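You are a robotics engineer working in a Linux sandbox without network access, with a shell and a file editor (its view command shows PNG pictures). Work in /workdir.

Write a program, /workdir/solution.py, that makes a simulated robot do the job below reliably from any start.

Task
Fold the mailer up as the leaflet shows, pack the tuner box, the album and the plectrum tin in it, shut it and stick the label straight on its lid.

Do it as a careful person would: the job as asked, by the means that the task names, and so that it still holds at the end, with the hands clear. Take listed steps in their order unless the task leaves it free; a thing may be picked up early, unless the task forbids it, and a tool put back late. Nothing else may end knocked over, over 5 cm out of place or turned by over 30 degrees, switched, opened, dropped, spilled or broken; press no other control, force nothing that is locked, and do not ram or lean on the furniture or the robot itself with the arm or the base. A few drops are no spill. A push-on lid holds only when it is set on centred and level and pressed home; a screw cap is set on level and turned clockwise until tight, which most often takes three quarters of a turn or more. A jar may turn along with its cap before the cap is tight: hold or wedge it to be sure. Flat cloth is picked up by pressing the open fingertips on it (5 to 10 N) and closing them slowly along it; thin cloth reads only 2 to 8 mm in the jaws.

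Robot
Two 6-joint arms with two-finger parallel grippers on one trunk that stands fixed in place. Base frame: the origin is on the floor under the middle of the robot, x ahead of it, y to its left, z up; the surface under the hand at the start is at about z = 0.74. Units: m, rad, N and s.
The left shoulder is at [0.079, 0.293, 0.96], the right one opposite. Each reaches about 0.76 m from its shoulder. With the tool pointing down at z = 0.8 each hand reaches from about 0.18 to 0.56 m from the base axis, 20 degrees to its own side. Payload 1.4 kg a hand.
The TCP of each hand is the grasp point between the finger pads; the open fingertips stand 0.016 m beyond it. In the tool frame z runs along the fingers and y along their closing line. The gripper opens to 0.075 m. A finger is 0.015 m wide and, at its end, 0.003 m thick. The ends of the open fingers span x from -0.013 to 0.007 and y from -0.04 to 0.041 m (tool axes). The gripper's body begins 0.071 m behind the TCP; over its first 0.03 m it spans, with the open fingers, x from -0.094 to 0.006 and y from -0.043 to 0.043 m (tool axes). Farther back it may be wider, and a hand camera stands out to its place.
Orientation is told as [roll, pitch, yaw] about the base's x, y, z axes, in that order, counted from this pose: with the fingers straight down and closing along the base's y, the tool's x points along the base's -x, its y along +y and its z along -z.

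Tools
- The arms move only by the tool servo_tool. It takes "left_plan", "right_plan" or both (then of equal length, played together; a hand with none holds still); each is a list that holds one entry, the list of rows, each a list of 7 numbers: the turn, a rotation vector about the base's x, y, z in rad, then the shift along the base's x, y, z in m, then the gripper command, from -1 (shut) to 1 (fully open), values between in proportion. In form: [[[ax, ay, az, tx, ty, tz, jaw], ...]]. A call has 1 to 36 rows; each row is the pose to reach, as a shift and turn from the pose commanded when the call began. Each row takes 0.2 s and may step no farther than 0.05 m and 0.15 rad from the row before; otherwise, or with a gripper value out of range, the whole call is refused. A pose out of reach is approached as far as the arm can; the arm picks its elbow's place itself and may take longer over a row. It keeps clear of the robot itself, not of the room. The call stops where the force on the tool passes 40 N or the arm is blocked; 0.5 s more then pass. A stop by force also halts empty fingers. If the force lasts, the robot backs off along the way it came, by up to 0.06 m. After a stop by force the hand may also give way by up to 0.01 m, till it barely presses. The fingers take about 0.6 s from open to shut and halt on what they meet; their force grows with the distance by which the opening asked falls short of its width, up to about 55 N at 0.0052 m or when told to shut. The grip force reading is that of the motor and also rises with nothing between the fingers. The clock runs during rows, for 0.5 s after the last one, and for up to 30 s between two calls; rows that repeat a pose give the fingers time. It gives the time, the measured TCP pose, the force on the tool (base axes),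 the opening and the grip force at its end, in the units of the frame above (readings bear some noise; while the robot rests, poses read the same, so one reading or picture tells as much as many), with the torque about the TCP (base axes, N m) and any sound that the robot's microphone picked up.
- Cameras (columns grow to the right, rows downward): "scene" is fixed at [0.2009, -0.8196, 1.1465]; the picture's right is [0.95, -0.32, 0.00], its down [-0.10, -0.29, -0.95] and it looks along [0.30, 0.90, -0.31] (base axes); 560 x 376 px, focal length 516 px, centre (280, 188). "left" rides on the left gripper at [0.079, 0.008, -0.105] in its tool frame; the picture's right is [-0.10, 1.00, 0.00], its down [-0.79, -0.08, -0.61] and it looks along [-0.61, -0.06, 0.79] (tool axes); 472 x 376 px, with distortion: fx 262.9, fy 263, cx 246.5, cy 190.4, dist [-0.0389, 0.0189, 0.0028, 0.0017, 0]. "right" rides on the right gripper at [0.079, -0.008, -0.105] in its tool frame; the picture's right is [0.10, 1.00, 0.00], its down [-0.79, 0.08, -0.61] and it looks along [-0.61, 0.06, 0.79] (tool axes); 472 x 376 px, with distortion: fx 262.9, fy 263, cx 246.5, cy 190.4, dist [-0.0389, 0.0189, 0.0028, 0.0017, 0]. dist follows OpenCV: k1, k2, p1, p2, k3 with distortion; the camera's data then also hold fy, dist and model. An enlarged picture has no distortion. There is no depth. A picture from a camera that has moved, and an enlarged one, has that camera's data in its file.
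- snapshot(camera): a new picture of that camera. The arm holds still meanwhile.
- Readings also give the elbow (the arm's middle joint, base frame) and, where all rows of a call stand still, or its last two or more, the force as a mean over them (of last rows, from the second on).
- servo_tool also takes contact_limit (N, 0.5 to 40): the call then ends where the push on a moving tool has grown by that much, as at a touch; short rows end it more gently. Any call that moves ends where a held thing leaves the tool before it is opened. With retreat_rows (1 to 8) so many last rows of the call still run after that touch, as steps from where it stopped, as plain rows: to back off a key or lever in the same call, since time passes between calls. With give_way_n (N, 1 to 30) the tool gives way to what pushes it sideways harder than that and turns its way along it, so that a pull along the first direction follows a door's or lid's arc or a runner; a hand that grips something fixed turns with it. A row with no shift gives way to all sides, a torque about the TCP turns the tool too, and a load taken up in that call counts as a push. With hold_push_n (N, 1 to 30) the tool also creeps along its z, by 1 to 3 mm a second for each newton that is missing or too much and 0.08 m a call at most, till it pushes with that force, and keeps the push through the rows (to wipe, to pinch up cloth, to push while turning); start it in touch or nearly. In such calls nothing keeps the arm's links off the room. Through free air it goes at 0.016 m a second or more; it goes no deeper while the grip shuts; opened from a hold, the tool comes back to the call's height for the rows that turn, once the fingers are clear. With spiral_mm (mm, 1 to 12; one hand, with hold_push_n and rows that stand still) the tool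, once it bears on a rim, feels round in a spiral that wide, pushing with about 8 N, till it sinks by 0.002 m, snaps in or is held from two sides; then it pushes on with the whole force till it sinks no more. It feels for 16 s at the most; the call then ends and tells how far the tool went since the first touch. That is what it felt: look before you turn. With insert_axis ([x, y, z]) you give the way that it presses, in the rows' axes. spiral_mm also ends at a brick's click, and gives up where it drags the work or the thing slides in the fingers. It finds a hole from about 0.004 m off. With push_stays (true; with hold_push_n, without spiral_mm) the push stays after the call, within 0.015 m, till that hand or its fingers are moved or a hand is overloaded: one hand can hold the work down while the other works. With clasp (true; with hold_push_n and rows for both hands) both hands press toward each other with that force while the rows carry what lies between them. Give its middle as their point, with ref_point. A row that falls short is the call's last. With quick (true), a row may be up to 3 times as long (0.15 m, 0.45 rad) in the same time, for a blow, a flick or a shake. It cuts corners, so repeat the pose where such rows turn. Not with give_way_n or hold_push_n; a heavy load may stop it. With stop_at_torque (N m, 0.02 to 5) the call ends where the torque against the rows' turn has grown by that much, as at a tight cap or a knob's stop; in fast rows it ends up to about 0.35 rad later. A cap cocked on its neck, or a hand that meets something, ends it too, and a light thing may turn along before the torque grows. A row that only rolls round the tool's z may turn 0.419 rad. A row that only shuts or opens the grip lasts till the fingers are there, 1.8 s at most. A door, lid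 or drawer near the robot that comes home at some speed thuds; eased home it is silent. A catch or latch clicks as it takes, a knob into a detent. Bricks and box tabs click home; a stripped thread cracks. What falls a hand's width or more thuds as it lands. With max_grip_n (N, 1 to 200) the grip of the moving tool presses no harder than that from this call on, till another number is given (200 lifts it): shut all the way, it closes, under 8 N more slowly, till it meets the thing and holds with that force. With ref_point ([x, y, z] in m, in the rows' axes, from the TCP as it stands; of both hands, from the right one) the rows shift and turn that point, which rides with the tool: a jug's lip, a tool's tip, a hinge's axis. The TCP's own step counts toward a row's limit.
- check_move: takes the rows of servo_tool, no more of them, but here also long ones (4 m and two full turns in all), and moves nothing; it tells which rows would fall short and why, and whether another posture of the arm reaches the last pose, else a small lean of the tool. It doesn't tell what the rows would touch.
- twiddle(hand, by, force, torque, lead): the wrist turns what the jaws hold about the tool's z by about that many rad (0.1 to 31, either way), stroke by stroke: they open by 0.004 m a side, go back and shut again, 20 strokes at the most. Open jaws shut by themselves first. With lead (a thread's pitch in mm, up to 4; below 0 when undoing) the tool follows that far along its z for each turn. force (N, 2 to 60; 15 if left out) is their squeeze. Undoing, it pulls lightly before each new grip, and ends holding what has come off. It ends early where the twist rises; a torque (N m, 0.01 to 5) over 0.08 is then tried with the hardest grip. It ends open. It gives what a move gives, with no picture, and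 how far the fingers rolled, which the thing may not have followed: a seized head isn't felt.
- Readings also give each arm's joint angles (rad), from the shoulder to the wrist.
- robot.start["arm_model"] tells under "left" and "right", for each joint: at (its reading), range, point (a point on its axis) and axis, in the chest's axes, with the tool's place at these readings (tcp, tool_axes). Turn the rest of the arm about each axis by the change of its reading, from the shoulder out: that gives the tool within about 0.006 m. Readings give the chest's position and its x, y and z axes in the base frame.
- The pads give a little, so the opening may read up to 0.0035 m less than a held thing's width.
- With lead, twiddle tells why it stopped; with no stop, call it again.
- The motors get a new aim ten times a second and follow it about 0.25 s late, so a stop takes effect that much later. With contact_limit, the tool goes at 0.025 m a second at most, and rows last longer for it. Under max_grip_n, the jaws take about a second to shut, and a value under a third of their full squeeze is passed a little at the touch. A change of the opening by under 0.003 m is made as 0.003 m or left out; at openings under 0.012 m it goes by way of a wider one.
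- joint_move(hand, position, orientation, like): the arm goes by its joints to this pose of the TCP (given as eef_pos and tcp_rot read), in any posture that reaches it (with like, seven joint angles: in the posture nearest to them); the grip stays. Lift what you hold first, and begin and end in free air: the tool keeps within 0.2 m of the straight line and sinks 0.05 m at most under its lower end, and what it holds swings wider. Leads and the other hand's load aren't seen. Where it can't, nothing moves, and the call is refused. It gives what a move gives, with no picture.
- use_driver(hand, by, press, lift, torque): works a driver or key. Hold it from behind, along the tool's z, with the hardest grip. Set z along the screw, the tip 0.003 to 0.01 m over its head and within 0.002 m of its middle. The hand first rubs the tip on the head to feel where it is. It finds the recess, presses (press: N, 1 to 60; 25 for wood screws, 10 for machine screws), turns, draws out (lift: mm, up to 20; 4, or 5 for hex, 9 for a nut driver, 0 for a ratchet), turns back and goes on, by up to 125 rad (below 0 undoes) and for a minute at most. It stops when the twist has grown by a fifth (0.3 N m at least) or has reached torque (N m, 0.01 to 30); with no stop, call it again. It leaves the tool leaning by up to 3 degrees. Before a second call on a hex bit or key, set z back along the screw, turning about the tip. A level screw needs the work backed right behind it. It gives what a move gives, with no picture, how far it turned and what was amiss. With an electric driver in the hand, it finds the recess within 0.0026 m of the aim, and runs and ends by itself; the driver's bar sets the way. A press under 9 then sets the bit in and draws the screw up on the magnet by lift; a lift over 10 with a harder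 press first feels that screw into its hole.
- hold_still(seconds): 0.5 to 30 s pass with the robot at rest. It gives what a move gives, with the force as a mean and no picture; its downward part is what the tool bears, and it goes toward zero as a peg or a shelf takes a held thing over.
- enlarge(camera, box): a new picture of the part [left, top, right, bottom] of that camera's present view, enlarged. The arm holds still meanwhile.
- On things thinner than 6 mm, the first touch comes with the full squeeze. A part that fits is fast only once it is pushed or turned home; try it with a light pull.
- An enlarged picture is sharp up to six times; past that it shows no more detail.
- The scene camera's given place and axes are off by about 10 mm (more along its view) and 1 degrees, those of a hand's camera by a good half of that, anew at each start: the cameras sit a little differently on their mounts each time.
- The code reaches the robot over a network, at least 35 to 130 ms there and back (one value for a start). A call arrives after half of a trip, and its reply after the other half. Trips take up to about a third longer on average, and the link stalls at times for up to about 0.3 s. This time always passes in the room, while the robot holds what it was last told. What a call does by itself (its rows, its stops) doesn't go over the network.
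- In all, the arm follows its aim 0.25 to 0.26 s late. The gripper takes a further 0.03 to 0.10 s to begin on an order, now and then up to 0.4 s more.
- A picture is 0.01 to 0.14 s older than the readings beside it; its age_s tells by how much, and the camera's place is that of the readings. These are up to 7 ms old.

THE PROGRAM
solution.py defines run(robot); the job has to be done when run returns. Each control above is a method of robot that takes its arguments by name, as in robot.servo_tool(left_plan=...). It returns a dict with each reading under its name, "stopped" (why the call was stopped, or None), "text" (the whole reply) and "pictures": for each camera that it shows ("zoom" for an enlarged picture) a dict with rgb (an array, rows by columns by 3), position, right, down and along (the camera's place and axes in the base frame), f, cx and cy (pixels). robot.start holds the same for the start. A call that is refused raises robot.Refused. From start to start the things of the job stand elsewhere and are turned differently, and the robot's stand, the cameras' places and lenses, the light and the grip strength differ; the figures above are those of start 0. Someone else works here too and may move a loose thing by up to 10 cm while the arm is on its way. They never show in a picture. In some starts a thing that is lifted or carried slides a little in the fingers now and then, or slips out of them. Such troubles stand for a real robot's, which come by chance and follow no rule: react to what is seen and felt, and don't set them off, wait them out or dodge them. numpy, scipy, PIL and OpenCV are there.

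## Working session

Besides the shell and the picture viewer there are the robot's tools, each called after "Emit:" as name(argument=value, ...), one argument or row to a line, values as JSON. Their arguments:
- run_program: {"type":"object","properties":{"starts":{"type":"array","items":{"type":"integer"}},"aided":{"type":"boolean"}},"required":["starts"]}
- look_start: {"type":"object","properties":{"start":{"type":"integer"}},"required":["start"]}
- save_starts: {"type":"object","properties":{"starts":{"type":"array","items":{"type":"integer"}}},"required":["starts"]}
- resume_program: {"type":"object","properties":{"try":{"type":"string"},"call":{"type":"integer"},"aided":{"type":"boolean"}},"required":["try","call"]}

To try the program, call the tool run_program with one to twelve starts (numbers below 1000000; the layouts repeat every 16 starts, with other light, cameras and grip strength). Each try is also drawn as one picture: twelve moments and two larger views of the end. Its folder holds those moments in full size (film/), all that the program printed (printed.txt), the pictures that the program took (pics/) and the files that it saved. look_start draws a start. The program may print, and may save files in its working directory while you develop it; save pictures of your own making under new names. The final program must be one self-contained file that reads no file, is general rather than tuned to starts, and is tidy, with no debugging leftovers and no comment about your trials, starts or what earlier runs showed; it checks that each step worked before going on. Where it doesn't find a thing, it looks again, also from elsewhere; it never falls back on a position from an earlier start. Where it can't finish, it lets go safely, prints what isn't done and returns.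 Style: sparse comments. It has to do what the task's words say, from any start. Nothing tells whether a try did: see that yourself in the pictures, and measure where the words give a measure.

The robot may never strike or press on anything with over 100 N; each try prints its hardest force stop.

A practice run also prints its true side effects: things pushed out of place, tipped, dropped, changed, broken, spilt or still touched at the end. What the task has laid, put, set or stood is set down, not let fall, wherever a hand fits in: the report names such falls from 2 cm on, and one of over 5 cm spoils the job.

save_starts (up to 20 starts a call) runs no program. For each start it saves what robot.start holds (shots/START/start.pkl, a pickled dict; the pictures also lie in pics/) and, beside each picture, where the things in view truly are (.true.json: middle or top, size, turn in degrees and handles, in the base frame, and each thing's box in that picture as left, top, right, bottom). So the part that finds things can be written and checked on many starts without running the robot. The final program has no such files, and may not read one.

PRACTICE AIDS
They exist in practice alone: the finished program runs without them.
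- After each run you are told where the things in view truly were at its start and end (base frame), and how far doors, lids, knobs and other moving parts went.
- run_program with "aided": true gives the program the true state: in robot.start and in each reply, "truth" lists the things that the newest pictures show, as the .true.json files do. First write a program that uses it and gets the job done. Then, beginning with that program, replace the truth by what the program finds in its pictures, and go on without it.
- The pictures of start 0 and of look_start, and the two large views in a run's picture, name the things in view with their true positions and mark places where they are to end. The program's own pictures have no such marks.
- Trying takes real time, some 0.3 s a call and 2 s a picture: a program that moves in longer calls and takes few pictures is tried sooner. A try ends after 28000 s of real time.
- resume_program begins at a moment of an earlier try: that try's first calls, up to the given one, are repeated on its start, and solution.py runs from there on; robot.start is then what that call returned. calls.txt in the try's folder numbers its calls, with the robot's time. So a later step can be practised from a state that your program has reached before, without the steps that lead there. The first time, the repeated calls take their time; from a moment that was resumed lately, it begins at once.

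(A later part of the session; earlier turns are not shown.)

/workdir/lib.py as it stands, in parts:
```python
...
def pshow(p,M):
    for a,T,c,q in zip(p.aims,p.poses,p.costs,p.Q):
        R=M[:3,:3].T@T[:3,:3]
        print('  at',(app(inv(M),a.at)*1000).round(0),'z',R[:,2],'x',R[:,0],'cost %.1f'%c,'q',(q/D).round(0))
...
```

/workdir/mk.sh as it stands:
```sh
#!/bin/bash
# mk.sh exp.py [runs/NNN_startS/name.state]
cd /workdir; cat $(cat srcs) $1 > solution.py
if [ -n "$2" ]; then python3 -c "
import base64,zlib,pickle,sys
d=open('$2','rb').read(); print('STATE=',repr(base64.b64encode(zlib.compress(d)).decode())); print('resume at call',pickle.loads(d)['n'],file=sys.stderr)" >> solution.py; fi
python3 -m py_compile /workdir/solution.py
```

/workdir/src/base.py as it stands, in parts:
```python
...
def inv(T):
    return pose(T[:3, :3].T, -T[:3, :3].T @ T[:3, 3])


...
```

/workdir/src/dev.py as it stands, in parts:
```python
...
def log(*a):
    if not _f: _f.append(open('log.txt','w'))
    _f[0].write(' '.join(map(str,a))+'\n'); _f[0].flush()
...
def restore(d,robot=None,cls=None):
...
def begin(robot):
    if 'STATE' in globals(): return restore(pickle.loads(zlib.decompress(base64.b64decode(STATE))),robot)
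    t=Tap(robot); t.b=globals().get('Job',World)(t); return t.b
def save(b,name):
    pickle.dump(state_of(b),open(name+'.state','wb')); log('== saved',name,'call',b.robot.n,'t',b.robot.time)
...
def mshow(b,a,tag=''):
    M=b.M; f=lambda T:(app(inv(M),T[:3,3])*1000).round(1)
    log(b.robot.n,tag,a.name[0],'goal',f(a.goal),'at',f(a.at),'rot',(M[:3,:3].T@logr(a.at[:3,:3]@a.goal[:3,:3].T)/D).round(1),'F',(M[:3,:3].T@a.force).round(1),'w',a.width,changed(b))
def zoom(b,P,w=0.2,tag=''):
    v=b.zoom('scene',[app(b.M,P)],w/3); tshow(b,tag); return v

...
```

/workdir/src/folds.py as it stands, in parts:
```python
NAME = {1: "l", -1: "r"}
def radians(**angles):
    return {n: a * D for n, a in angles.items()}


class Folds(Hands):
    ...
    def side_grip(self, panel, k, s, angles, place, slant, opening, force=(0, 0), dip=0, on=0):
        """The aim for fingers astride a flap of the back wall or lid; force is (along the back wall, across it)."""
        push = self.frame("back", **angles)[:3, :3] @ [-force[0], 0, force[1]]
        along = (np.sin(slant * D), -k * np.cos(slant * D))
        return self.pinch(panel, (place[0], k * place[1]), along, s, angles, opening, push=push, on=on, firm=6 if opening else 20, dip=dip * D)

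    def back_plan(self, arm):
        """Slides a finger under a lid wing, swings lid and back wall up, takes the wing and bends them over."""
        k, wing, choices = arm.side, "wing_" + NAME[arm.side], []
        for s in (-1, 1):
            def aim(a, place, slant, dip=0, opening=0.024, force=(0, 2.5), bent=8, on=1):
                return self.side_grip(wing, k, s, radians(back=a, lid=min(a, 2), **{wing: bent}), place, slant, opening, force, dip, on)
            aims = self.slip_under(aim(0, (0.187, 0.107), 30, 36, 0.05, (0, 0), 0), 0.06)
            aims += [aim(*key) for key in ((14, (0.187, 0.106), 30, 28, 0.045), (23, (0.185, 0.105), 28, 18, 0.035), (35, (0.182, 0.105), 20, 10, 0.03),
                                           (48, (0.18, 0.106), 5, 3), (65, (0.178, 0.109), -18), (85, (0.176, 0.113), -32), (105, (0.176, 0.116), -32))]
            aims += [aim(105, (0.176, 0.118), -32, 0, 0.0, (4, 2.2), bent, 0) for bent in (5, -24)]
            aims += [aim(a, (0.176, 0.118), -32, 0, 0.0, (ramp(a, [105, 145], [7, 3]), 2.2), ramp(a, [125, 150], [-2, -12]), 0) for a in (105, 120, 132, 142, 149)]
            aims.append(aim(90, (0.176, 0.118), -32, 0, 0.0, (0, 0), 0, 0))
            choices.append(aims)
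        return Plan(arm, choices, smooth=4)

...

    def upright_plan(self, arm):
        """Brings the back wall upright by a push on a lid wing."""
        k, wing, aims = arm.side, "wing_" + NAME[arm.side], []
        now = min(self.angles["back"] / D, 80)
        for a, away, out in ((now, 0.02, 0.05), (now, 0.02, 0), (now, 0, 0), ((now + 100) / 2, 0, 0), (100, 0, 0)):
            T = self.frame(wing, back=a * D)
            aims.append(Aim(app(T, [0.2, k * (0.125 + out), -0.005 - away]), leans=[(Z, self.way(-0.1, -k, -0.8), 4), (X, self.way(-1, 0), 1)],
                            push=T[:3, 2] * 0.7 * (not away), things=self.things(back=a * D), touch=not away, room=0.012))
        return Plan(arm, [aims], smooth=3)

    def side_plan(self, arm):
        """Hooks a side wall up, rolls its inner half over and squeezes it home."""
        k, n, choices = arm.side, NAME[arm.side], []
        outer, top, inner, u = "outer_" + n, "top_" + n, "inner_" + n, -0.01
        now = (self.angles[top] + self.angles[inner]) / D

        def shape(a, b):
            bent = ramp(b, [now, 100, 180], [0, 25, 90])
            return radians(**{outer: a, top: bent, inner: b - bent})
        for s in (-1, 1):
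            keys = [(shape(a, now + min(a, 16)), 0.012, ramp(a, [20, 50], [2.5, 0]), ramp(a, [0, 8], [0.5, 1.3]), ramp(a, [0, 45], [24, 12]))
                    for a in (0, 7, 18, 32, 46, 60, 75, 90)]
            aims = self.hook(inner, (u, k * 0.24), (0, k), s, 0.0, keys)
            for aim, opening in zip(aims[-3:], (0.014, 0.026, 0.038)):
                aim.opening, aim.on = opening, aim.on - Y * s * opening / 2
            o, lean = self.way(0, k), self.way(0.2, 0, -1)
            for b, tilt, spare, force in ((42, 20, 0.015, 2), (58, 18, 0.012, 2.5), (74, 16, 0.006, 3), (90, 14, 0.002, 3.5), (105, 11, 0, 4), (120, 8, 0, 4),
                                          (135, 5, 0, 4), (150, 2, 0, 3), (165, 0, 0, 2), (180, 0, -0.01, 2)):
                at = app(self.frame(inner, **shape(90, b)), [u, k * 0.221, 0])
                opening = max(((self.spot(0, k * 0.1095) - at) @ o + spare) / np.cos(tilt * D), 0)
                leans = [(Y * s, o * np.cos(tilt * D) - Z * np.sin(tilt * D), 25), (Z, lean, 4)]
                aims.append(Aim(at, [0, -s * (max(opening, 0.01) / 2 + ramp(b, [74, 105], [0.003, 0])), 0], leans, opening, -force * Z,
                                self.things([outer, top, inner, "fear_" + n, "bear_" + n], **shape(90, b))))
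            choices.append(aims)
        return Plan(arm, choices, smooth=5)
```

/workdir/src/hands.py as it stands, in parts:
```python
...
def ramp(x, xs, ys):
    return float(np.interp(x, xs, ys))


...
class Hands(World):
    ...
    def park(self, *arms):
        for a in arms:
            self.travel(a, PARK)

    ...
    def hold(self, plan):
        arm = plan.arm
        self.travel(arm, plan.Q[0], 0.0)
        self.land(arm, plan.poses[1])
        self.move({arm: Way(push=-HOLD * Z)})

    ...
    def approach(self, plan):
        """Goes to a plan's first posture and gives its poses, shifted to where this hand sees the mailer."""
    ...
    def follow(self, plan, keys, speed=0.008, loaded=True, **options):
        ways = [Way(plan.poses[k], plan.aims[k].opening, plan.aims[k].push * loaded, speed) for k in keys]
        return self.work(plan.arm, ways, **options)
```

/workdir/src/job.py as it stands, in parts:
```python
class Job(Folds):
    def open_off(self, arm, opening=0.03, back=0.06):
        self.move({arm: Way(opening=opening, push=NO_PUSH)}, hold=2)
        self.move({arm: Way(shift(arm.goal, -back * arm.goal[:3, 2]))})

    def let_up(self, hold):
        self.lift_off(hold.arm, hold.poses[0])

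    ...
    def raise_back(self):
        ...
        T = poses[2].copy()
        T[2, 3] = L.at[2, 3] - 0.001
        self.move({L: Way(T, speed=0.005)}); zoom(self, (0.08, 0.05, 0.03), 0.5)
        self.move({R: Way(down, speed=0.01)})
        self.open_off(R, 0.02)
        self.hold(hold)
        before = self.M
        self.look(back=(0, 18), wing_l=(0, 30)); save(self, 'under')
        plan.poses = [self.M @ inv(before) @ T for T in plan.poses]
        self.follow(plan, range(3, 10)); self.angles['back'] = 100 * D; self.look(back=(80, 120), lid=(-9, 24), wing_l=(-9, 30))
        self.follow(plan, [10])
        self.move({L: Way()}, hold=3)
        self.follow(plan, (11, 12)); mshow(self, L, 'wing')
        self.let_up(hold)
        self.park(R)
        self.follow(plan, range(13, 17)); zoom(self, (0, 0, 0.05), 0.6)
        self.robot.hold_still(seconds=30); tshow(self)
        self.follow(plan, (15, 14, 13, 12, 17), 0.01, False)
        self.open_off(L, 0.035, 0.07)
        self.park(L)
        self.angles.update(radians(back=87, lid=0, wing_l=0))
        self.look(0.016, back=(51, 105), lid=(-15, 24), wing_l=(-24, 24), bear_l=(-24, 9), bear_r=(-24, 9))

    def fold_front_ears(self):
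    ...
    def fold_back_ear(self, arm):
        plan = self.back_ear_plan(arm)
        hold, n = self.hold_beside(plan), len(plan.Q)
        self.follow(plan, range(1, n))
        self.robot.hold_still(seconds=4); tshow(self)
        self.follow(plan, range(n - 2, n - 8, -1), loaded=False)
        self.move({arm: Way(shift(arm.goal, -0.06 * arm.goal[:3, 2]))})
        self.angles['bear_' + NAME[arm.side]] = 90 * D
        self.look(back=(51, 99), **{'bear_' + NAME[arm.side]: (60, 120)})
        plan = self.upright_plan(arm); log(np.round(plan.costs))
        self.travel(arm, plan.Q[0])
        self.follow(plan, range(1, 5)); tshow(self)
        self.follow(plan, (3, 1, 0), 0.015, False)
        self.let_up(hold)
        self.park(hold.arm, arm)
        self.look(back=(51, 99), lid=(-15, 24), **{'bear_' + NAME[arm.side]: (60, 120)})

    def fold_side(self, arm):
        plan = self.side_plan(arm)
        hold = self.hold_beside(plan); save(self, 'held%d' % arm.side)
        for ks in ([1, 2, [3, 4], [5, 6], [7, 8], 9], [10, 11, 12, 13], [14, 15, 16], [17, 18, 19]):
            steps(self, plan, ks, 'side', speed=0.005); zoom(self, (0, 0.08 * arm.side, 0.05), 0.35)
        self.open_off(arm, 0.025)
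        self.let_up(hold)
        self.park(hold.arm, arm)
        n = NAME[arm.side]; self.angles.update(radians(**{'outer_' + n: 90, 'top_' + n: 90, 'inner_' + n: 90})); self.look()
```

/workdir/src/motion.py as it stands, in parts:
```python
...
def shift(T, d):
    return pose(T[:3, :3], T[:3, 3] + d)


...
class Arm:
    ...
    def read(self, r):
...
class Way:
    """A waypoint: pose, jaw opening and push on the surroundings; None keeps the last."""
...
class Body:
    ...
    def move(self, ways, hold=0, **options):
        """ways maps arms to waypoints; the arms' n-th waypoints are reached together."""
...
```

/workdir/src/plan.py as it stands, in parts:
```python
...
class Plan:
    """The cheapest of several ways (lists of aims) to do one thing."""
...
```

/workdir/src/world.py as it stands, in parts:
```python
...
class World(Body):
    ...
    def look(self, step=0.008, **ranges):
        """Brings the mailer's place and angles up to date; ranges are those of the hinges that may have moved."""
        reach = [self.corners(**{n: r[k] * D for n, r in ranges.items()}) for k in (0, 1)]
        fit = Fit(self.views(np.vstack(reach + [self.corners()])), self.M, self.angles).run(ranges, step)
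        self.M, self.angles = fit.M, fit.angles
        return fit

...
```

```bash
cd /workdir && python3 - <<'E'
import re
calls={}
for l in open('runs/046_start3/calls.txt'):
    m=re.match(r'\s*(\d+)',l)
    if m: calls[int(m.group(1))]=l.strip()[:60]
for l in open('runs/046_start3/trace.txt'):
    n=int(l.split()[0])
    if n>=146:
        d=eval(l[l.index('{'):].replace('np.float64','float'))
        print(calls.get(n,'')[:28],l.split()[1],l[l.index('at ['):l.index('cmd')],l[l.index('F ['):l.index(' w ')],{k:d.get(k) for k in('back','lid','wing_l','wing_r') if k in d})
E
```

```text
148 281.6 s servo_tool l at [ 32.3 127.9 108.7]  F [1.7 0.9 3.1] {'back': 100.1, 'lid': 3.5, 'wing_l': 11.9}
148 281.6 s servo_tool r at [-10.4   3.4   9.7]  F [-0.2 -1.1 19.1] {'back': 100.1, 'lid': 3.5, 'wing_l': 11.9}
149 283.0 s servo_tool l at [ 32.3 127.9 108.7]  F [1.  0.8 4.3] {'back': 100.1, 'lid': 3.5, 'wing_l': 11.9}
150 285.2 s servo_tool l at [ 39.5 131.6 108.8]  F [ 7.1 -1.9  9. ] {'back': 100.4, 'lid': 6.3, 'wing_l': -1.2}
150 285.2 s servo_tool r at [-10.    3.6  10.4]  F [ 1.7  0.4 20. ] {'back': 100.4, 'lid': 6.3, 'wing_l': -1.2}
151 287.3 s servo_tool r at [-9.  -1.1  6.7]  F [-0.1 -1.2  6.9] {'back': 100.3, 'lid': 6.4, 'wing_l': -0.9}
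152 288.5 s servo_tool r at [-26.7 -18.   40.9]  F [-0.5  0.1 -1.1] {'back': 101.4, 'lid': 5.7, 'wing_l': -4.7}
153 294.8 s servo_tool r at [ -40.7 -256.2  383.4]  F [ 0.1  0.6 -1.3] {'back': 102.3, 'lid': 5.5, 'wing_l': -1.4}
154 297.9 s servo_tool l at [-24.7 122.9  72.6]  F [0.9 2.7 7.5] {'back': 137.8, 'lid': 8.4, 'wing_l': -5.2}
157 331.9 s servo_tool l at [ 59.5 126.5 112.1]  F [-2.4 -0.6  0.1] {'back': 93.4, 'lid': 2.2, 'wing_l': 6.6}
158 333.5 s servo_tool l at [ 55.7 126.  111.9]  F [-3.5  0.1 -0.8] {'back': 88.1, 'lid': 1.6, 'wing_l': 2.2}
159 334.7 s servo_tool l at [ 51.9 184.2 148.7]  F [-2.6 -2.7  0.4] {'back': 81.1, 'lid': 1.3, 'wing_l': 2.3}
160 339.5 s servo_tool l at [-113.6  193.9  382.3]  F [1.2 1.3 1.9] {'back': 81.1, 'lid': 1.3, 'wing_l': 2.3, 'wing_r': -1.3}
165 353.8 s servo_tool l at [-80.8 147.2  79.3]  F [-0.3  1.4  1.9] {'back': 81.1, 'lid': 1.3, 'wing_l': 2.3}
166 354.6 s servo_tool l at [-80.4 147.   79.4]  F [ 0.8  0.1 -1.5] {'back': 81.1, 'lid': 1.3, 'wing_l': 2.3}
167 355.4 s servo_tool l at [-75.4 145.4  85.4]  F [ 0.6 -0.7 -1.2] {'back': 81.1, 'lid': 1.3, 'wing_l': 2.3}
169 357.6 s servo_tool l at [-81.6 143.7  27. ]  F [-0.7  0.7  1. ] {'back': 81.1, 'lid': 1.3, 'wing_l': 2.3}
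171 369.5 s servo_tool r at [ -79.6 -150.    78.9]  F [ 0.9 -0.3  0.9] {}
172 370.3 s servo_tool r at [ -77.5 -149.    80.7]  F [ 0.5 -0.3 -1.1] {}
173 371.1 s servo_tool r at [ -75.5 -145.1   84.5]  F [-0.3 -0.8 -2.1] {}
175 373.3 s servo_tool r at [ -84.5 -151.3   29.4]  F [0.3 0.3 1.1] {}
176 374.7 s servo_tool l at [-78.9 143.6  26.2]  F [0.4 1.5 4.8] {}
176 374.7 s servo_tool r at [ -75.7 -148.    30.5]  F [ 0.2 -3.   4.9] {}
177 380.5 s servo_tool l at [-57.4  69.8  28.9]  F [ 2.1 -0.8 -1.6] {}
179 387.7 s servo_tool l at [-36.5 103.1  28.9]  F [ 2.5  0.1 -1.4] {}
180 393.2 s servo_tool r at [-60.6 -70.5  32. ]  F [-2.1  2.7 -1.4] {'back': 73.7}
182 400.4 s servo_tool r at [ -35.4 -107.7   35.1]  F [1.7 0.1 1.2] {}
186 402.1 s servo_tool l at [-37.9 104.1  30.9]  F [ 2.8 -1.9 -1.3] {}
186 402.1 s servo_tool r at [ -4.6 -98.2  33.4]  F [-1.5 -1.2  0.1] {}
187 403.5 s servo_tool l at [-29.3 105.9  30.1]  F [ 3.3 -1.5  0.1] {}
187 403.5 s servo_tool r at [-25.5 -99.8  33.5]  F [-2.2 -1.6  0. ] {}
188 404.8 s servo_tool l at [-30.1 106.6  84.8]  F [-0.   1.1 -1.9] {'wing_r': -1.2}
188 404.8 s servo_tool r at [-21.9 -96.4  86.8]  F [-0.6 -0.5 -1.1] {'wing_r': -1.2}
189 409.9 s servo_tool l at [-96.1 204.4 383.2]  F [-1.5 -1.3 -0.7] {'back': 73.5, 'wing_r': -1.2}
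190 415.3 s servo_tool r at [ -48.3 -246.8  383.5]  F [ 0.6  0.6 -1.1] {'back': 73.1, 'wing_l': 2.2, 'wing_r': -1.2}
194 424.0 s servo_tool l at [ 96.3 165.4  44.9]  F [-2.2 -0.4  0.5] {'back': 73.5, 'wing_l': 2.2}
195 424.8 s servo_tool l at [104.1 165.9  48.3]  F [-1.4 -0.8  0.1] {'back': 73.5, 'wing_l': 2.2}
196 425.7 s servo_tool l at [ 98.2 165.9  45.8]  F [ 1.9  1.2 -0.2] {'back': 73.5, 'wing_l': 2.2}
198 431.9 s servo_tool r at [ -7.5 -63.9  46.5]  F [-0.2 -0.3  1.4] {'back': 73.5, 'wing_l': 2.2}
199 434.4 s servo_tool r at [ -0.9 -51.3  10. ]  F [-2.3 -1.9  0. ] {'back': 73.5, 'wing_l': 2.2}
200 435.1 s servo_tool r at [  1.9 -48.6  12.1]  F [-2.5 -2.1  1.2] {'back': 73.5, 'wing_l': 2.2}
201 436.0 s servo_tool r at [ -1.  -50.7  10.4]  F [ 1.7  0.9 -0.8] {'back': 73.5, 'wing_l': 2.2}
202 436.8 s servo_tool r at [ -1.6 -52.9   9.5]  F [ 1.8  1.9 -0.8] {'back': 73.5, 'wing_l': 2.2}
203 438.4 s servo_tool r at [ -0.7 -51.7   5.7]  F [-2.3 -1.6  9.3] {'back': 73.5, 'wing_l': 2.2}
204 440.4 s servo_tool r at [ -1.2 -50.4   8.1]  F [ 1.3  1.4 16.1] {'back': 73.5, 'wing_l': 2.2}
205 446.9 s servo_tool l at [53.  73.5 38.3]  F [-2.5  1.8  1.4] {'back': 67.9, 'wing_l': 2.2}
205 446.9 s servo_tool r at [ -0.6 -48.8   8.7]  F [-0.8  1.  20.2] {'back': 67.9, 'wing_l': 2.2}
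207 454.5 s servo_tool l at [ 35.5 124.7  42.6]  F [-2.6 -0.7  1. ] {'back': 67.5, 'wing_l': 2.2}
207 454.5 s servo_tool r at [ -0.5 -49.4   8.4]  F [-0.6  1.2 20.5] {'back': 67.5, 'wing_l': 2.2}
208 455.5 s servo_tool l at [ 25.3 158.3  92.3]  F [-0.   0.1 -1.5] {'back': 67.5, 'wing_l': 2.2}
212 460.0 s servo_tool l at [139.5 174.2 115.2]  F [-4.6 -1.6  0.5] {'back': 67.5, 'wing_l': 2.2}
213 464.7 s servo_tool l at [ 50.5 131.5 125.2]  F [ 5.3  1.7 -1.1] {'back': 84.4, 'wing_l': 47.5}
213 464.7 s servo_tool r at [  1.6 -48.5   8.6]  F [ 0.8  0.2 20.6] {'back': 84.4, 'wing_l': 47.5}
214 467.5 s servo_tool l at [132.  174.1 105.5]  F [-0.7 -0.2 -1.1] {'back': 58.9, 'wing_l': 14.3}
214 467.5 s servo_tool r at [  1.1 -49.2   8.2]  F [ 0.3 -0.2 19.4] {'back': 58.9, 'wing_l': 14.3}
215 469.5 s servo_tool r at [  1.4 -51.    6.4]  F [-0.8 -1.5  5.6] {'back': 58.9, 'wing_l': 14.3}
216 470.7 s servo_tool r at [ -0.7 -56.9  50.8]  F [ 1.6  2.2 -0.7] {'back': 58.9, 'wing_l': 14.3, 'wing_r': -1.2}
217 476.9 s servo_tool r at [ -41.1 -245.8  383.2]  F [-1.3  0.8 -2.1] {'back': 58.9, 'lid': -1.2, 'wing_l': 14.3}
218 482.5 s servo_tool l at [-98.  205.5 383.2]  F [-0.1  1.   0.8] {'wing_l': 14.3, 'wing_r': -1.2}
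222 493.4 s servo_tool r at [  97.3 -168.3   35.2]  F [ 0.4 -0.2  1.9] {'back': 58.9, 'lid': -1.2, 'wing_r': -1.2}
223 494.2 s servo_tool r at [ 100.2 -166.8   35.9]  F [-2.3  0.4  0.8] {'back': 58.9, 'lid': -1.2, 'wing_r': -1.2}
224 495.0 s servo_tool r at [ 108.7 -165.6   40.3]  F [-3.3 -0.4  0.1] {'back': 58.9, 'lid': -1.2, 'wing_r': -1.2}
226 501.3 s servo_tool l at [-8.3 41.3 47.5]  F [-0.9  1.8  0.7] {'back': 58.9, 'wing_r': -1.2}
227 503.5 s servo_tool l at [ 0.5 31.7 10.5]  F [-2.3  0.7  0.5] {'back': 58.9, 'wing_r': -1.2}
228 504.3 s servo_tool l at [-0.5 30.2 10.8]  F [-0.2  0.7 -1.1] {'back': 58.9, 'wing_r': -1.2}
229 505.1 s servo_tool l at [ 0.  31.  11.1]  F [-0.   0.1 -1.2] {'back': 58.9, 'wing_r': -1.2}
230 505.9 s servo_tool l at [-1.1 29.1 11.9]  F [-0.6  0.7 -0.2] {'back': 58.9, 'wing_r': -1.2}
231 507.5 s servo_tool l at [-0.8 28.1  2.2]  F [ 0.5 -0.7  2.7] {'back': 58.9, 'wing_r': -1.2}
232 509.6 s servo_tool l at [ 1.5 25.6  5.1]  F [ 0.6 -1.2 17.9] {'back': 59.0, 'wing_r': -1.2}
233 516.2 s servo_tool r at [ 64.6 -73.7  38.2]  F [-1.9 -1.7  0.4] {'back': 61.4, 'wing_r': -1.2}
233 516.2 s servo_tool l at [ 1.6 27.5  4.8]  F [ 0.9  0.3 19.7] {'back': 61.4, 'wing_r': -1.2}
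235 523.9 s servo_tool r at [  51.  -124.9   48. ]  F [-2.  -0.9 -0.3] {'back': 61.0, 'wing_r': -1.2}
235 523.9 s servo_tool l at [ 1.7 28.   4.8]  F [-0.2  0.4 19.9] {'back': 61.0, 'wing_r': -1.2}
236 524.9 s servo_tool r at [  42.2 -148.9  106.2]  F [ 2.4  1.2 -0.1] {'back': 61.0, 'wing_r': -1.2}
240 529.5 s servo_tool r at [ 156.8 -175.4   99.7]  F [-4.1  0.3  0.8] {'back': 61.0, 'wing_r': -1.2}
241 534.6 s servo_tool r at [  46.8 -125.9  131.1]  F [ 3.1  0.1 -1.5] {'back': 70.3, 'wing_r': 19.6}
241 534.6 s servo_tool l at [ 3.  25.7  4.7]  F [-0.2  0.1 20.8] {'back': 70.3, 'wing_r': 19.6}
242 537.8 s servo_tool r at [ 153.6 -174.8   97. ]  F [ 3.5 -0.8 -1.2] {'back': 57.6, 'wing_r': 14.5}
242 537.8 s servo_tool l at [ 3.  25.4  4.8]  F [ 0.3  1.7 19.6] {'back': 57.6, 'wing_r': 14.5}
243 539.9 s servo_tool l at [-0.4 26.7  2.1]  F [-0.4  1.3  4.9] {'back': 57.6, 'wing_r': 14.6}
244 541.1 s servo_tool l at [-3.2 34.3 48.7]  F [ 2.6 -1.4 -0.8] {'back': 57.6, 'lid': -2.0, 'wing_r': 14.6}
245 547.1 s servo_tool l at [-94.5 205.  382. ]  F [-0.5 -1.2 -1.7] {'back': 57.6, 'lid': -2.0, 'wing_r': 14.6}
246 552.7 s servo_tool r at [ -48.2 -247.3  383.4]  F [ 1.1 -0.5  0.7] {'wing_l': 14.5, 'wing_r': 14.6}
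```

View /workdir/pics/m.png

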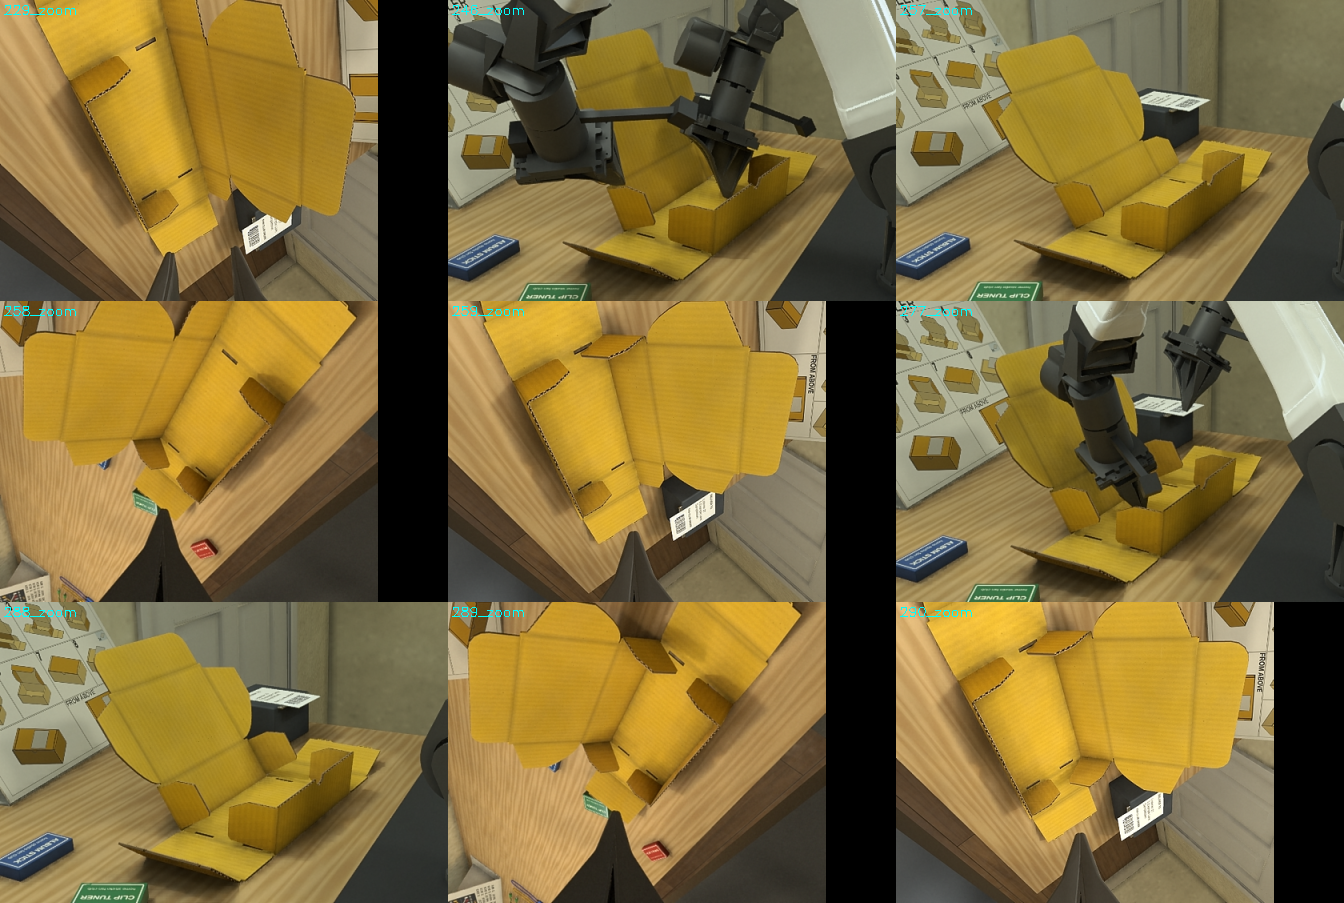

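```bash
cd /workdir && python3 - <<'E'
s=open('src/folds.py').read()
a=s.index("    def upright_plan"); b=s.index("    def side_plan")
s=s[:a]+'''    def upright_plan(self, arm):
        """Takes a lid wing and brings the back wall upright."""
        k, wing, choices = arm.side, "wing_" + NAME[arm.side], []
        now = self.angles["back"] / D
        for s in (-1, 1):
            def aim(a, opening, v=0.12, force=0):
                return self.side_grip(wing, k, s, radians(back=a), (0.18, v), -25, opening, (force, 0))
            choices.append([aim(now, 0.045, 0.175), aim(now, 0.045), aim(now, 0), aim((now + 94) / 2, 0, force=4), aim(94, 0, force=5), aim(88, 0.06), aim(88, 0.06, 0.175)])
        return Plan(arm, choices, smooth=4)

'''+s[b:]
s=s.replace('''            aims += [aim(a, (0.176, 0.118), -32, 0, 0.0, (ramp(a, [105, 145], [7, 3]), 2.2), ramp(a, [125, 150], [-2, -12]), 0) for a in (105, 120, 132, 142, 149)]''',
'''            aims += [aim(a, (0.176, 0.118), -32, 0, 0.0, (ramp(a, [105, 145], [7, 5]), ramp(a, [120, 150], [2.2, 8])), 0, 0) for a in (105, 120, 132, 142, 151)]''')
open('src/folds.py','w').write(s)
s=open('src/job.py').read()
a=s.index("        self.move({arm: Way(shift(arm.goal, -0.06 * arm.goal[:3, 2]))})\n        self.angles['bear_'"); b=s.index("    def fold_side")
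s=s[:a]+'''        self.move({arm: Way(shift(arm.goal, -0.06 * arm.goal[:3, 2]))})
        self.angles['bear_' + NAME[arm.side]] = 90 * D
        self.let_up(hold)
        self.park(hold.arm, arm)
        self.look(back=(51, 99), **{'bear_' + NAME[arm.side]: (60, 120)})

    def stand_back(self, arm):
        plan = self.upright_plan(arm); log(np.round(plan.costs))
        self.approach(plan)
        self.follow(plan, (1, 2))
        self.move({arm: Way()}, hold=3)
        self.follow(plan, (3, 4)); zoom(self, (0, 0, 0.05), 0.5)
        self.follow(plan, (5, 6))
        self.angles["back"] = 86 * D
        self.park(arm)
        self.look(back=(60, 99), lid=(-15, 24))

'''+s[b:]
s=s.replace("self.open_off(L, 0.035, 0.07)","self.open_off(L, 0.06, 0.07)")
open('src/job.py','w').write(s)
E
python3 - <<'E'
import sys; sys.path.insert(0,'/workdir')
from lay import *
b=restore(pickle.load(open('/workdir/runs/046_start3/under.state','rb'))); b.angles['back']=b.angles['wing_l']=0
p=b.back_plan(b.left); pshow(p,b.M)
b=restore(pickle.load(open('/workdir/runs/046_start3/bear-1.state','rb')))
for a in (b.left,b.right):
    b.angles['back']=60*D
    p=b.upright_plan(a); pshow(p,b.M); print()
    b.angles['back']=86*D
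    p=b.side_plan(a); pshow(p,b.M); print()
E
```

```text
  at [157. 159.  35.] z [ 0.47 -0.66 -0.59] x [-0.83 -0.55 -0.05] cost 0.2 q [ 1. 52. 90.  5. 45. 39.]
  at [157. 159.   0.] z [ 0.48 -0.6  -0.64] x [-0.82 -0.56 -0.1 ] cost 12.0 q [ 3. 55. 91.  1. 50. 38.]
  at [187. 107.   0.] z [ 0.44 -0.67 -0.6 ] x [-0.85 -0.53 -0.04] cost 0.5 q [ 8. 62. 78.  3. 47. 44.]
  at [186. 107.  23.] z [ 0.38 -0.78 -0.49] x [-0.92 -0.33 -0.2 ] cost 1.8 q [ 6. 62. 76.  6. 37. 29.]
  at [178. 106.  44.] z [ 0.27 -0.9  -0.34] x [-0.93 -0.15 -0.34] cost 4.9 q [ 4. 65. 69. 15. 24. 12.]
  at [162. 106.  66.] z [ 0.17 -0.93 -0.34] x [-0.87  0.02 -0.49] cost 14.4 q [  4.  65.  62.  36.  21. -13.]
  at [142. 106.  86.] z [ 0.08 -0.94 -0.33] x [-0.66  0.2  -0.72] cost 9.4 q [  5.  63.  60.  55.  19. -47.]
  at [112. 109. 103.] z [ 0.08 -0.96 -0.28] x [-0.41  0.22 -0.88] cost 1.8 q [  3.  52.  78.  51.  16. -68.]
  at [ 74. 113. 111.] z [ 0.11 -0.89 -0.44] x [-0.11  0.43 -0.9 ] cost 0.5 q [  5.  35. 101.  37.  26. -78.]
  at [ 35. 116. 106.] z [ 0.2  -0.88 -0.42] x [ 0.19  0.46 -0.87] cost 2.3 q [  4.  23. 124.  15.  26. -87.]
  at [ 35. 118. 106.] z [ 0.19 -0.85 -0.49] x [ 0.21  0.52 -0.83] cost 1.4 q [  5.  23. 120.  21.  30. -90.]
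  at [ 45. 116. 109.] z [-0.03 -0.72 -0.7 ] x [ 0.41  0.63 -0.66] cost 21.8 q [  10.   30.   99.   51.   44. -113.]
  at [ 37. 118. 107.] z [ 0.15 -0.85 -0.51] x [ 0.26  0.53 -0.81] cost 0.1 q [  6.  24. 116.  27.  31. -96.]
  at [ 10. 118.  95.] z [ 0.27 -0.85 -0.45] x [ 0.45  0.52 -0.72] cost 0.1 q [  5.  17. 138.  -1.  30. -97.]
  at [ -8. 118.  82.] z [ 0.35 -0.86 -0.38] x [ 0.6   0.51 -0.62] cost 0.3 q [  4.  19. 151. -27.  28. -98.]
  at [-21. 118.  68.] z [ 0.36 -0.88 -0.31] x [ 0.71  0.48 -0.51] cost 4.8 q [   2.   28.  157.  -45.   24. -104.]
  at [-30. 118.  53.] z [ 0.35 -0.88 -0.31] x [ 0.78  0.46 -0.42] cost 22.8 q [   1.   34.  158.  -49.   23. -114.]
  at [ 65. 118. 111.] z [ 0.1  -0.85 -0.52] x [ 0.05  0.53 -0.85] cost 7.4 q [  6.  33. 100.  40.  32. -88.]
  at [123. 175. 100.] z [-0.01 -0.95 -0.33] x [ 0.53 -0.28  0.8 ] cost 12.8 q [-8. 71. 61. 84. 24. 84.]
  at [125. 120.  99.] z [-0.11 -0.94 -0.32] x [ 0.52 -0.33  0.79] cost 2.2 q [-1. 73. 57. 84. 23. 88.]
  at [125. 120.  99.] z [-0.13 -0.92 -0.38] x [ 0.51 -0.39  0.76] cost 4.4 q [-0. 72. 56. 84. 26. 89.]
  at [ 94. 120. 112.] z [-0.08 -0.91 -0.41] x [ 0.26 -0.42  0.87] cost 0.0 q [-1. 60. 75. 69. 27. 80.]
  at [ 60. 120. 115.] z [ 0.01 -0.91 -0.42] x [-0.   -0.42  0.91] cost 1.1 q [-1. 51. 94. 50. 26. 73.]
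  at [ 72. 120. 115.] z [-0.02 -0.91 -0.41] x [ 0.09 -0.41  0.91] cost 0.1 q [-1. 53. 89. 56. 26. 76.]
  at [ 70. 175. 115.] z [ 0.01 -0.87 -0.49] x [ 0.09 -0.48  0.87] cost 0.4 q [-9. 54. 85. 65. 32. 68.]

  at [-10. 237.  73.] z [ 0.15 -0.55 -0.82] x [-0.99 -0.09 -0.12] cost 5.5 q [ -8.  30. 112.  36.  56. -11.]
  at [-10. 237.  38.] z [ 0.12 -0.54 -0.83] x [-0.99 -0.07 -0.1 ] cost 5.5 q [ -8.  36. 112.  32.  56. -12.]
  at [-10. 228.  38.] z [ 0.12 -0.54 -0.83] x [-0.99 -0.07 -0.09] cost 5.5 q [ -6.  36. 112.  32.  56. -10.]
  at [-10. 217.  58.] z [ 0.11 -0.5  -0.86] x [-0.99 -0.06 -0.09] cost 4.8 q [ -3.  32. 113.  33.  59.  -7.]
  at [-10. 191.  71.] z [ 0.11 -0.42 -0.9 ] x [-0.99 -0.05 -0.09] cost 3.5 q [  3.  26. 113.  36.  64.  -1.]
  at [-10. 172.  89.] z [ 0.12 -0.37 -0.92] x [-0.99 -0.05 -0.11] cost 2.7 q [  7.  22. 113.  37.  69.   5.]
  at [-10. 149. 102.] z [ 0.14 -0.33 -0.93] x [-0.99 -0.05 -0.13] cost 2.1 q [ 12.  19. 113.  37.  72.  10.]
  at [-10. 123. 109.] z [ 0.16 -0.32 -0.93] x [-0.99 -0.06 -0.15] cost 2.1 q [ 16.  18. 114.  36.  73.  14.]
  at [-10.  95. 109.] z [ 0.19 -0.32 -0.93] x [-0.98 -0.07 -0.18] cost 2.1 q [ 20.  17. 115.  32.  75.  18.]
  at [-10.  68. 102.] z [ 0.22 -0.31 -0.92] x [-0.97 -0.07 -0.21] cost 2.3 q [ 24.  18. 117.  27.  77.  22.]
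  at [-10.  80. 104.] z [ 0.24 -0.32 -0.92] x [-0.97 -0.08 -0.22] cost 1.8 q [ 21.  16. 119.  26.  76.  20.]
  at [-10.  71.  95.] z [ 0.25 -0.29 -0.92] x [-0.97 -0.08 -0.24] cost 1.5 q [ 23.  17. 120.  24.  78.  21.]
  at [-10.  65.  85.] z [ 0.26 -0.26 -0.93] x [-0.96 -0.08 -0.25] cost 1.2 q [ 25.  18. 120.  22.  81.  23.]
  at [-10.  63.  73.] z [ 0.27 -0.23 -0.94] x [-0.96 -0.07 -0.26] cost 1.0 q [ 27.  20. 121.  20.  83.  24.]
  at [-10.  63.  61.] z [ 0.27 -0.18 -0.94] x [-0.96 -0.05 -0.27] cost 0.7 q [ 29.  22. 120.  20.  87.  25.]
  at [-10.  66.  50.] z [ 0.28 -0.13 -0.95] x [-0.96 -0.04 -0.28] cost 0.4 q [ 30.  23. 120.  19.  90.  25.]
  at [-10.  71.  39.] z [ 0.28 -0.08 -0.96] x [-0.96 -0.03 -0.28] cost 0.2 q [ 31.  25. 119.  19.  93.  25.]
  at [-10.  79.  31.] z [ 0.3  -0.03 -0.95] x [-0.95 -0.01 -0.3 ] cost 0.2 q [ 32.  26. 119.  18.  96.  26.]
  at [-10.  89.  25.] z [ 0.29 -0.   -0.96] x [-0.96 -0.   -0.29] cost 0.2 q [ 32.  27. 119.  18.  97.  25.]
  at [-10. 100.  22.] z [ 0.3   0.   -0.96] x [-0.96 -0.   -0.3 ] cost 0.2 q [ 32.  27. 120.  17.  97.  24.]

  at [ 127. -175.   98.] z [-0.39  0.55 -0.74] x [0.33 0.83 0.45] cost 18.7 q [-2. 59. 63. 84. 55. 99.]
  at [ 126. -120.   98.] z [-0.41  0.54 -0.74] x [0.31 0.84 0.44] cost 16.4 q [  5.  60.  60.  82.  53. 105.]
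  at [ 126. -120.   98.] z [-0.34  0.68 -0.65] x [0.41 0.73 0.55] cost 85.0 q [  3.  56.  73.  71.  43. 108.]
  at [  95. -120.  111.] z [-0.16  0.77 -0.62] x [0.22 0.64 0.74] cost 41.6 q [  2.  41. 100.  43.  38. 105.]
  at [  62. -120.  115.] z [-0.03  0.8  -0.6 ] x [-0.04  0.6   0.8 ] cost 23.0 q [  3.  31. 119.  20.  37. 101.]
  at [  73. -120.  115.] z [-0.07  0.74 -0.67] x [0.03 0.68 0.74] cost 3.9 q [  4.  32. 112.  31.  42. 102.]
  at [  75. -175.  115.] z [-0.06  0.74 -0.67] x [0.04 0.68 0.74] cost 3.9 q [ -5.  33. 111.  40.  42.  90.]

  at [ -10. -246.   56.] z [ 0.31  0.53 -0.79] x [-0.95  0.18 -0.25] cost 6.0 q [ -7.  13. 146.  -1.  57.  11.]
  at [ -10. -246.   21.] z [ 0.28  0.52 -0.8 ] x [-0.96  0.16 -0.23] cost 5.9 q [ -7.  23. 146.  -8.  58.  10.]
  at [ -10. -237.   21.] z [ 0.31  0.51 -0.8 ] x [-0.95  0.17 -0.25] cost 6.3 q [ -4.  22. 148. -11.  60.  14.]
  at [ -10. -230.   43.] z [ 0.25  0.5  -0.83] x [-0.97  0.14 -0.21] cost 5.2 q [ -2.  17. 143.   1.  61.  14.]
  at [ -10. -212.   73.] z [ 0.21  0.46 -0.87] x [-0.98  0.11 -0.18] cost 4.1 q [  4.  12. 138.  12.  65.  17.]
  at [ -10. -192.   96.] z [ 0.18  0.39 -0.9 ] x [-0.98  0.08 -0.16] cost 2.9 q [ 10.   9. 133.  21.  71.  22.]
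  at [ -10. -165.  102.] z [ 0.17  0.35 -0.92] x [-0.98  0.07 -0.16] cost 2.2 q [ 16.   8. 128.  26.  75.  27.]
  at [ -10. -139.  112.] z [ 0.18  0.33 -0.93] x [-0.98  0.07 -0.16] cost 2.1 q [ 20.   9. 125.  28.  78.  31.]
  at [ -10. -109.  117.] z [ 0.18  0.33 -0.93] x [-0.98  0.07 -0.17] cost 2.1 q [ 24.  10. 123.  28.  79.  34.]
  at [-10. -79. 113.] z [ 0.19  0.34 -0.92] x [-0.98  0.06 -0.18] cost 2.2 q [ 28.  13. 121.  25.  80.  38.]
  at [-10. -80. 104.] z [ 0.21  0.32 -0.92] x [-0.98  0.07 -0.2 ] cost 1.8 q [ 28.  13. 124.  23.  81.  38.]
  at [-10. -71.  95.] z [ 0.23  0.29 -0.93] x [-0.97  0.07 -0.21] cost 1.5 q [ 30.  14. 123.  21.  84.  39.]
  at [-10. -65.  85.] z [ 0.24  0.26 -0.94] x [-0.97  0.07 -0.23] cost 1.2 q [ 32.  17. 122.  20.  87.  40.]
  at [-10. -62.  73.] z [ 0.25  0.23 -0.94] x [-0.97  0.06 -0.24] cost 0.9 q [ 34.  19. 122.  20.  89.  42.]
  at [-10. -63.  61.] z [ 0.26  0.18 -0.95] x [-0.97  0.05 -0.26] cost 0.6 q [ 35.  21. 120.  20.  92.  42.]
  at [-10. -66.  50.] z [ 0.27  0.13 -0.95] x [-0.96  0.04 -0.27] cost 0.4 q [ 37.  23. 119.  20.  95.  43.]
  at [-10. -71.  39.] z [ 0.28  0.08 -0.96] x [-0.96  0.02 -0.28] cost 0.2 q [ 38.  25. 118.  21.  98.  43.]
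  at [-10. -79.  31.] z [ 0.29  0.03 -0.96] x [-0.96  0.01 -0.29] cost 0.2 q [ 38.  27. 118.  22. 100.  43.]
  at [-10. -89.  25.] z [ 0.29  0.   -0.96] x [-0.96 -0.   -0.29] cost 0.2 q [ 39.  28. 117.  22. 102.  43.]
  at [ -10. -100.   22.] z [ 0.3  -0.   -0.96] x [-0.96 -0.   -0.3 ] cost 0.2 q [ 38.  28. 119.  21. 102.  43.]
```

```bash
cd /workdir && python3 - <<'E'
s=open('src/folds.py').read()
s=s.replace('''        for s in (-1, 1):
            def aim(a, opening, v=0.12, force=0):
                return self.side_grip(wing, k, s, radians(back=a), (0.18, v), -25, opening, (force, 0))
            choices.append([aim(now, 0.045, 0.175), aim(now, 0.045), aim(now, 0), aim((now + 94) / 2, 0, force=4), aim(94, 0, force=5), aim(88, 0.06), aim(88, 0.06, 0.175)])''',
'''        for s, slant in ((-1, -30), (1, -30), (-1, -55), (1, -55)):
            def aim(a, opening, back=0.0, force=0):
                place = 0.195 - back * np.sin(slant * D), 0.124 + back * np.cos(slant * D)
                return self.side_grip(wing, k, s, radians(back=a), place, slant, opening, (force, 0))
            choices.append([aim(now, 0.045, 0.06), aim(now, 0.045), aim(now, 0), aim((now + 94) / 2, 0, force=4), aim(94, 0, force=5), aim(88, 0.06), aim(88, 0.06, 0.06)])''')
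open('src/folds.py','w').write(s)
s=open('src/job.py').read()
s=s.replace('''        plan.poses = [self.M @ inv(before) @ T for T in plan.poses]
''','''        plan.poses = [self.M @ inv(before) @ T for T in plan.poses]
        self.swing_back(plan, hold)

    def swing_back(self, plan, hold):
        L, R = self.left, self.right
''')
s=s.replace("self.follow(plan, range(13, 17)); zoom(self, (0, 0, 0.05), 0.6)","self.follow(plan, range(13, 17)); mshow(self, L, 'over'); self.angles['back'] = 145 * D; self.look(back=(126, 165), lid=(-18, 24))")
open('src/job.py','w').write(s)
E
cat > exp/e33.py <<'E'
def run(robot):
    b=begin(robot); L,R=b.left,b.right
    keep=dict(b.angles); b.angles['back']=b.angles['wing_l']=0
    plan=b.back_plan(L); log(np.round(plan.costs)); b.angles=keep
    class H: arm=R; poses=[shift(R.goal,0.05*Z)]
    b.swing_back(plan,H); save(b,'back')
    b.fold_front_ears(); save(b,'fears')
    for a in (L,R): b.fold_back_ear(a); save(b,'bear%d'%a.side)
    b.stand_back(L); save(b,'stood')
    b.fold_side(L); save(b,'side1')
E
./mk.sh exp/e33.py runs/046_start3/under.state
```

```text
resume at call 143
```

Emit:
resume_program(
  try="046_start3",
  call=143,
  aided=true,
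)

```text
start 3: the program ran to its end; ended at 649 s after 150 calls; force stops 0; side effects: none; picture: runs/047_start3/film.png
truly, at the start (base frame, m): mailer middle [0.364, -0.008, 0.741], turned -90.0 degrees; tuner box middle [0.432, 0.293, 0.749], turned 22.0 degrees; mailer inside top [0.368, -0.008, 0.743], turned -90.0 degrees; album middle [0.573, 0.24, 0.748], turned 86.0 degrees; plectrum tin middle [0.256, 0.31, 0.748], turned -111.0 degrees; label middle [0.484, -0.266, 0.815], turned -97.0 degrees; mailer front wall middle [0.266, -0.007, 0.741], turned to 0.0 degrees (shut 90.0, open 0.0); mailer right front ear middle [0.266, -0.142, 0.741], turned to -0.0 degrees (shut 90.0, open 0.0); mailer left inner wall middle [0.365, 0.201, 0.741], turned to 0.0 degrees (shut 90.0, open 0.0); mailer right outer wall middle [0.362, -0.148, 0.741], turned to 0.0 degrees (shut 90.0, open 0.0); mailer left wall top middle [0.365, 0.167, 0.741], turned to 0.0 degrees (shut 90.0, open 0.0); mailer right wall top middle [0.362, -0.183, 0.741], turned to 0.0 degrees (shut 90.0, open 0.0); mailer left outer wall middle [0.365, 0.132, 0.741], turned to 0.0 degrees (shut 90.0, open 0.0); mailer left front ear middle [0.268, 0.128, 0.741], turned to -0.0 degrees (shut 90.0, open 0.0); mailer right inner wall middle [0.362, -0.217, 0.741], turned to 0.0 degrees (shut 90.0, open 0.0); mailer back wall middle [0.462, -0.009, 0.741], turned to -0.0 degrees (shut 90.0, open 0.0)
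truly, at the end (base frame, m): mailer middle [0.379, 0.009, 0.741], turned -97.0 degrees; tuner box middle [0.432, 0.293, 0.749], turned 22.0 degrees; mailer inside top [0.383, 0.008, 0.743], turned -97.0 degrees; album middle [0.573, 0.24, 0.748], turned 86.0 degrees; plectrum tin middle [0.256, 0.31, 0.748], turned -111.0 degrees; label middle [0.484, -0.266, 0.815], turned -97.0 degrees; mailer right lid wing middle [0.434, -0.119, 0.871], turned to 0.7 degrees (shut 90.0, open 0.0); mailer tuck flap middle [0.45, 0.001, 0.962], turned to -0.7 degrees (shut 90.0, open 0.0); mailer left lid wing middle [0.463, 0.12, 0.871], turned to -1.3 degrees (shut 90.0, open 0.0); mailer left front ear middle [0.35, 0.119, 0.776], turned to 87.5 degrees (shut 90.0, open 0.0); mailer lid middle [0.448, 0.001, 0.869], turned to 1.3 degrees (shut 90.0, open 0.0); mailer right front ear middle [0.325, -0.093, 0.776], turned to 85.4 degrees (shut 90.0, open 0.0); mailer right inner wall middle [0.355, -0.197, 0.752], turned to 19.5 degrees (shut 90.0, open 0.0); mailer left inner wall middle [0.403, 0.209, 0.762], turned to 43.1 degrees (shut 90.0, open 0.0); mailer right back ear middle [0.404, -0.099, 0.773], turned to 91.4 degrees (shut 90.0, open 0.0); mailer right wall top middle [0.359, -0.165, 0.742], turned to -0.7 degrees (shut 90.0, open 0.0)
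truly, parts that move: mailer front wall turns from 90 (shut) to 0 (open) degrees: 0 at the start, -0.1 to 144.7 on the way, 81 at the end; mailer right front ear turns from 90 (shut) to 0 (open) degrees: -0 at the start, -19.5 to 147.9 on the way, 85.4 at the end; mailer left inner wall turns from 90 (shut) to 0 (open) degrees: 0 at the start, 0 to 62 on the way, 43.1 at the end; mailer right outer wall turns from 90 (shut) to 0 (open) degrees: 0 at the start, -0.2 to 2 on the way, 0.6 at the end; mailer left wall top turns from 90 (shut) to 0 (open) degrees: 0 at the start, -3.4 to 2.3 on the way, -2.2 at the end; mailer right wall top turns from 90 (shut) to 0 (open) degrees: 0 at the start, -1.5 to 2.5 on the way, -0.7 at the end; mailer left outer wall turns from 90 (shut) to 0 (open) degrees: 0 at the start, -0.1 to 9.7 on the way, 0.2 at the end; mailer left front ear turns from 90 (shut) to 0 (open) degrees: -0 at the start, -19.5 to 151 on the way, 87.5 at the end
```

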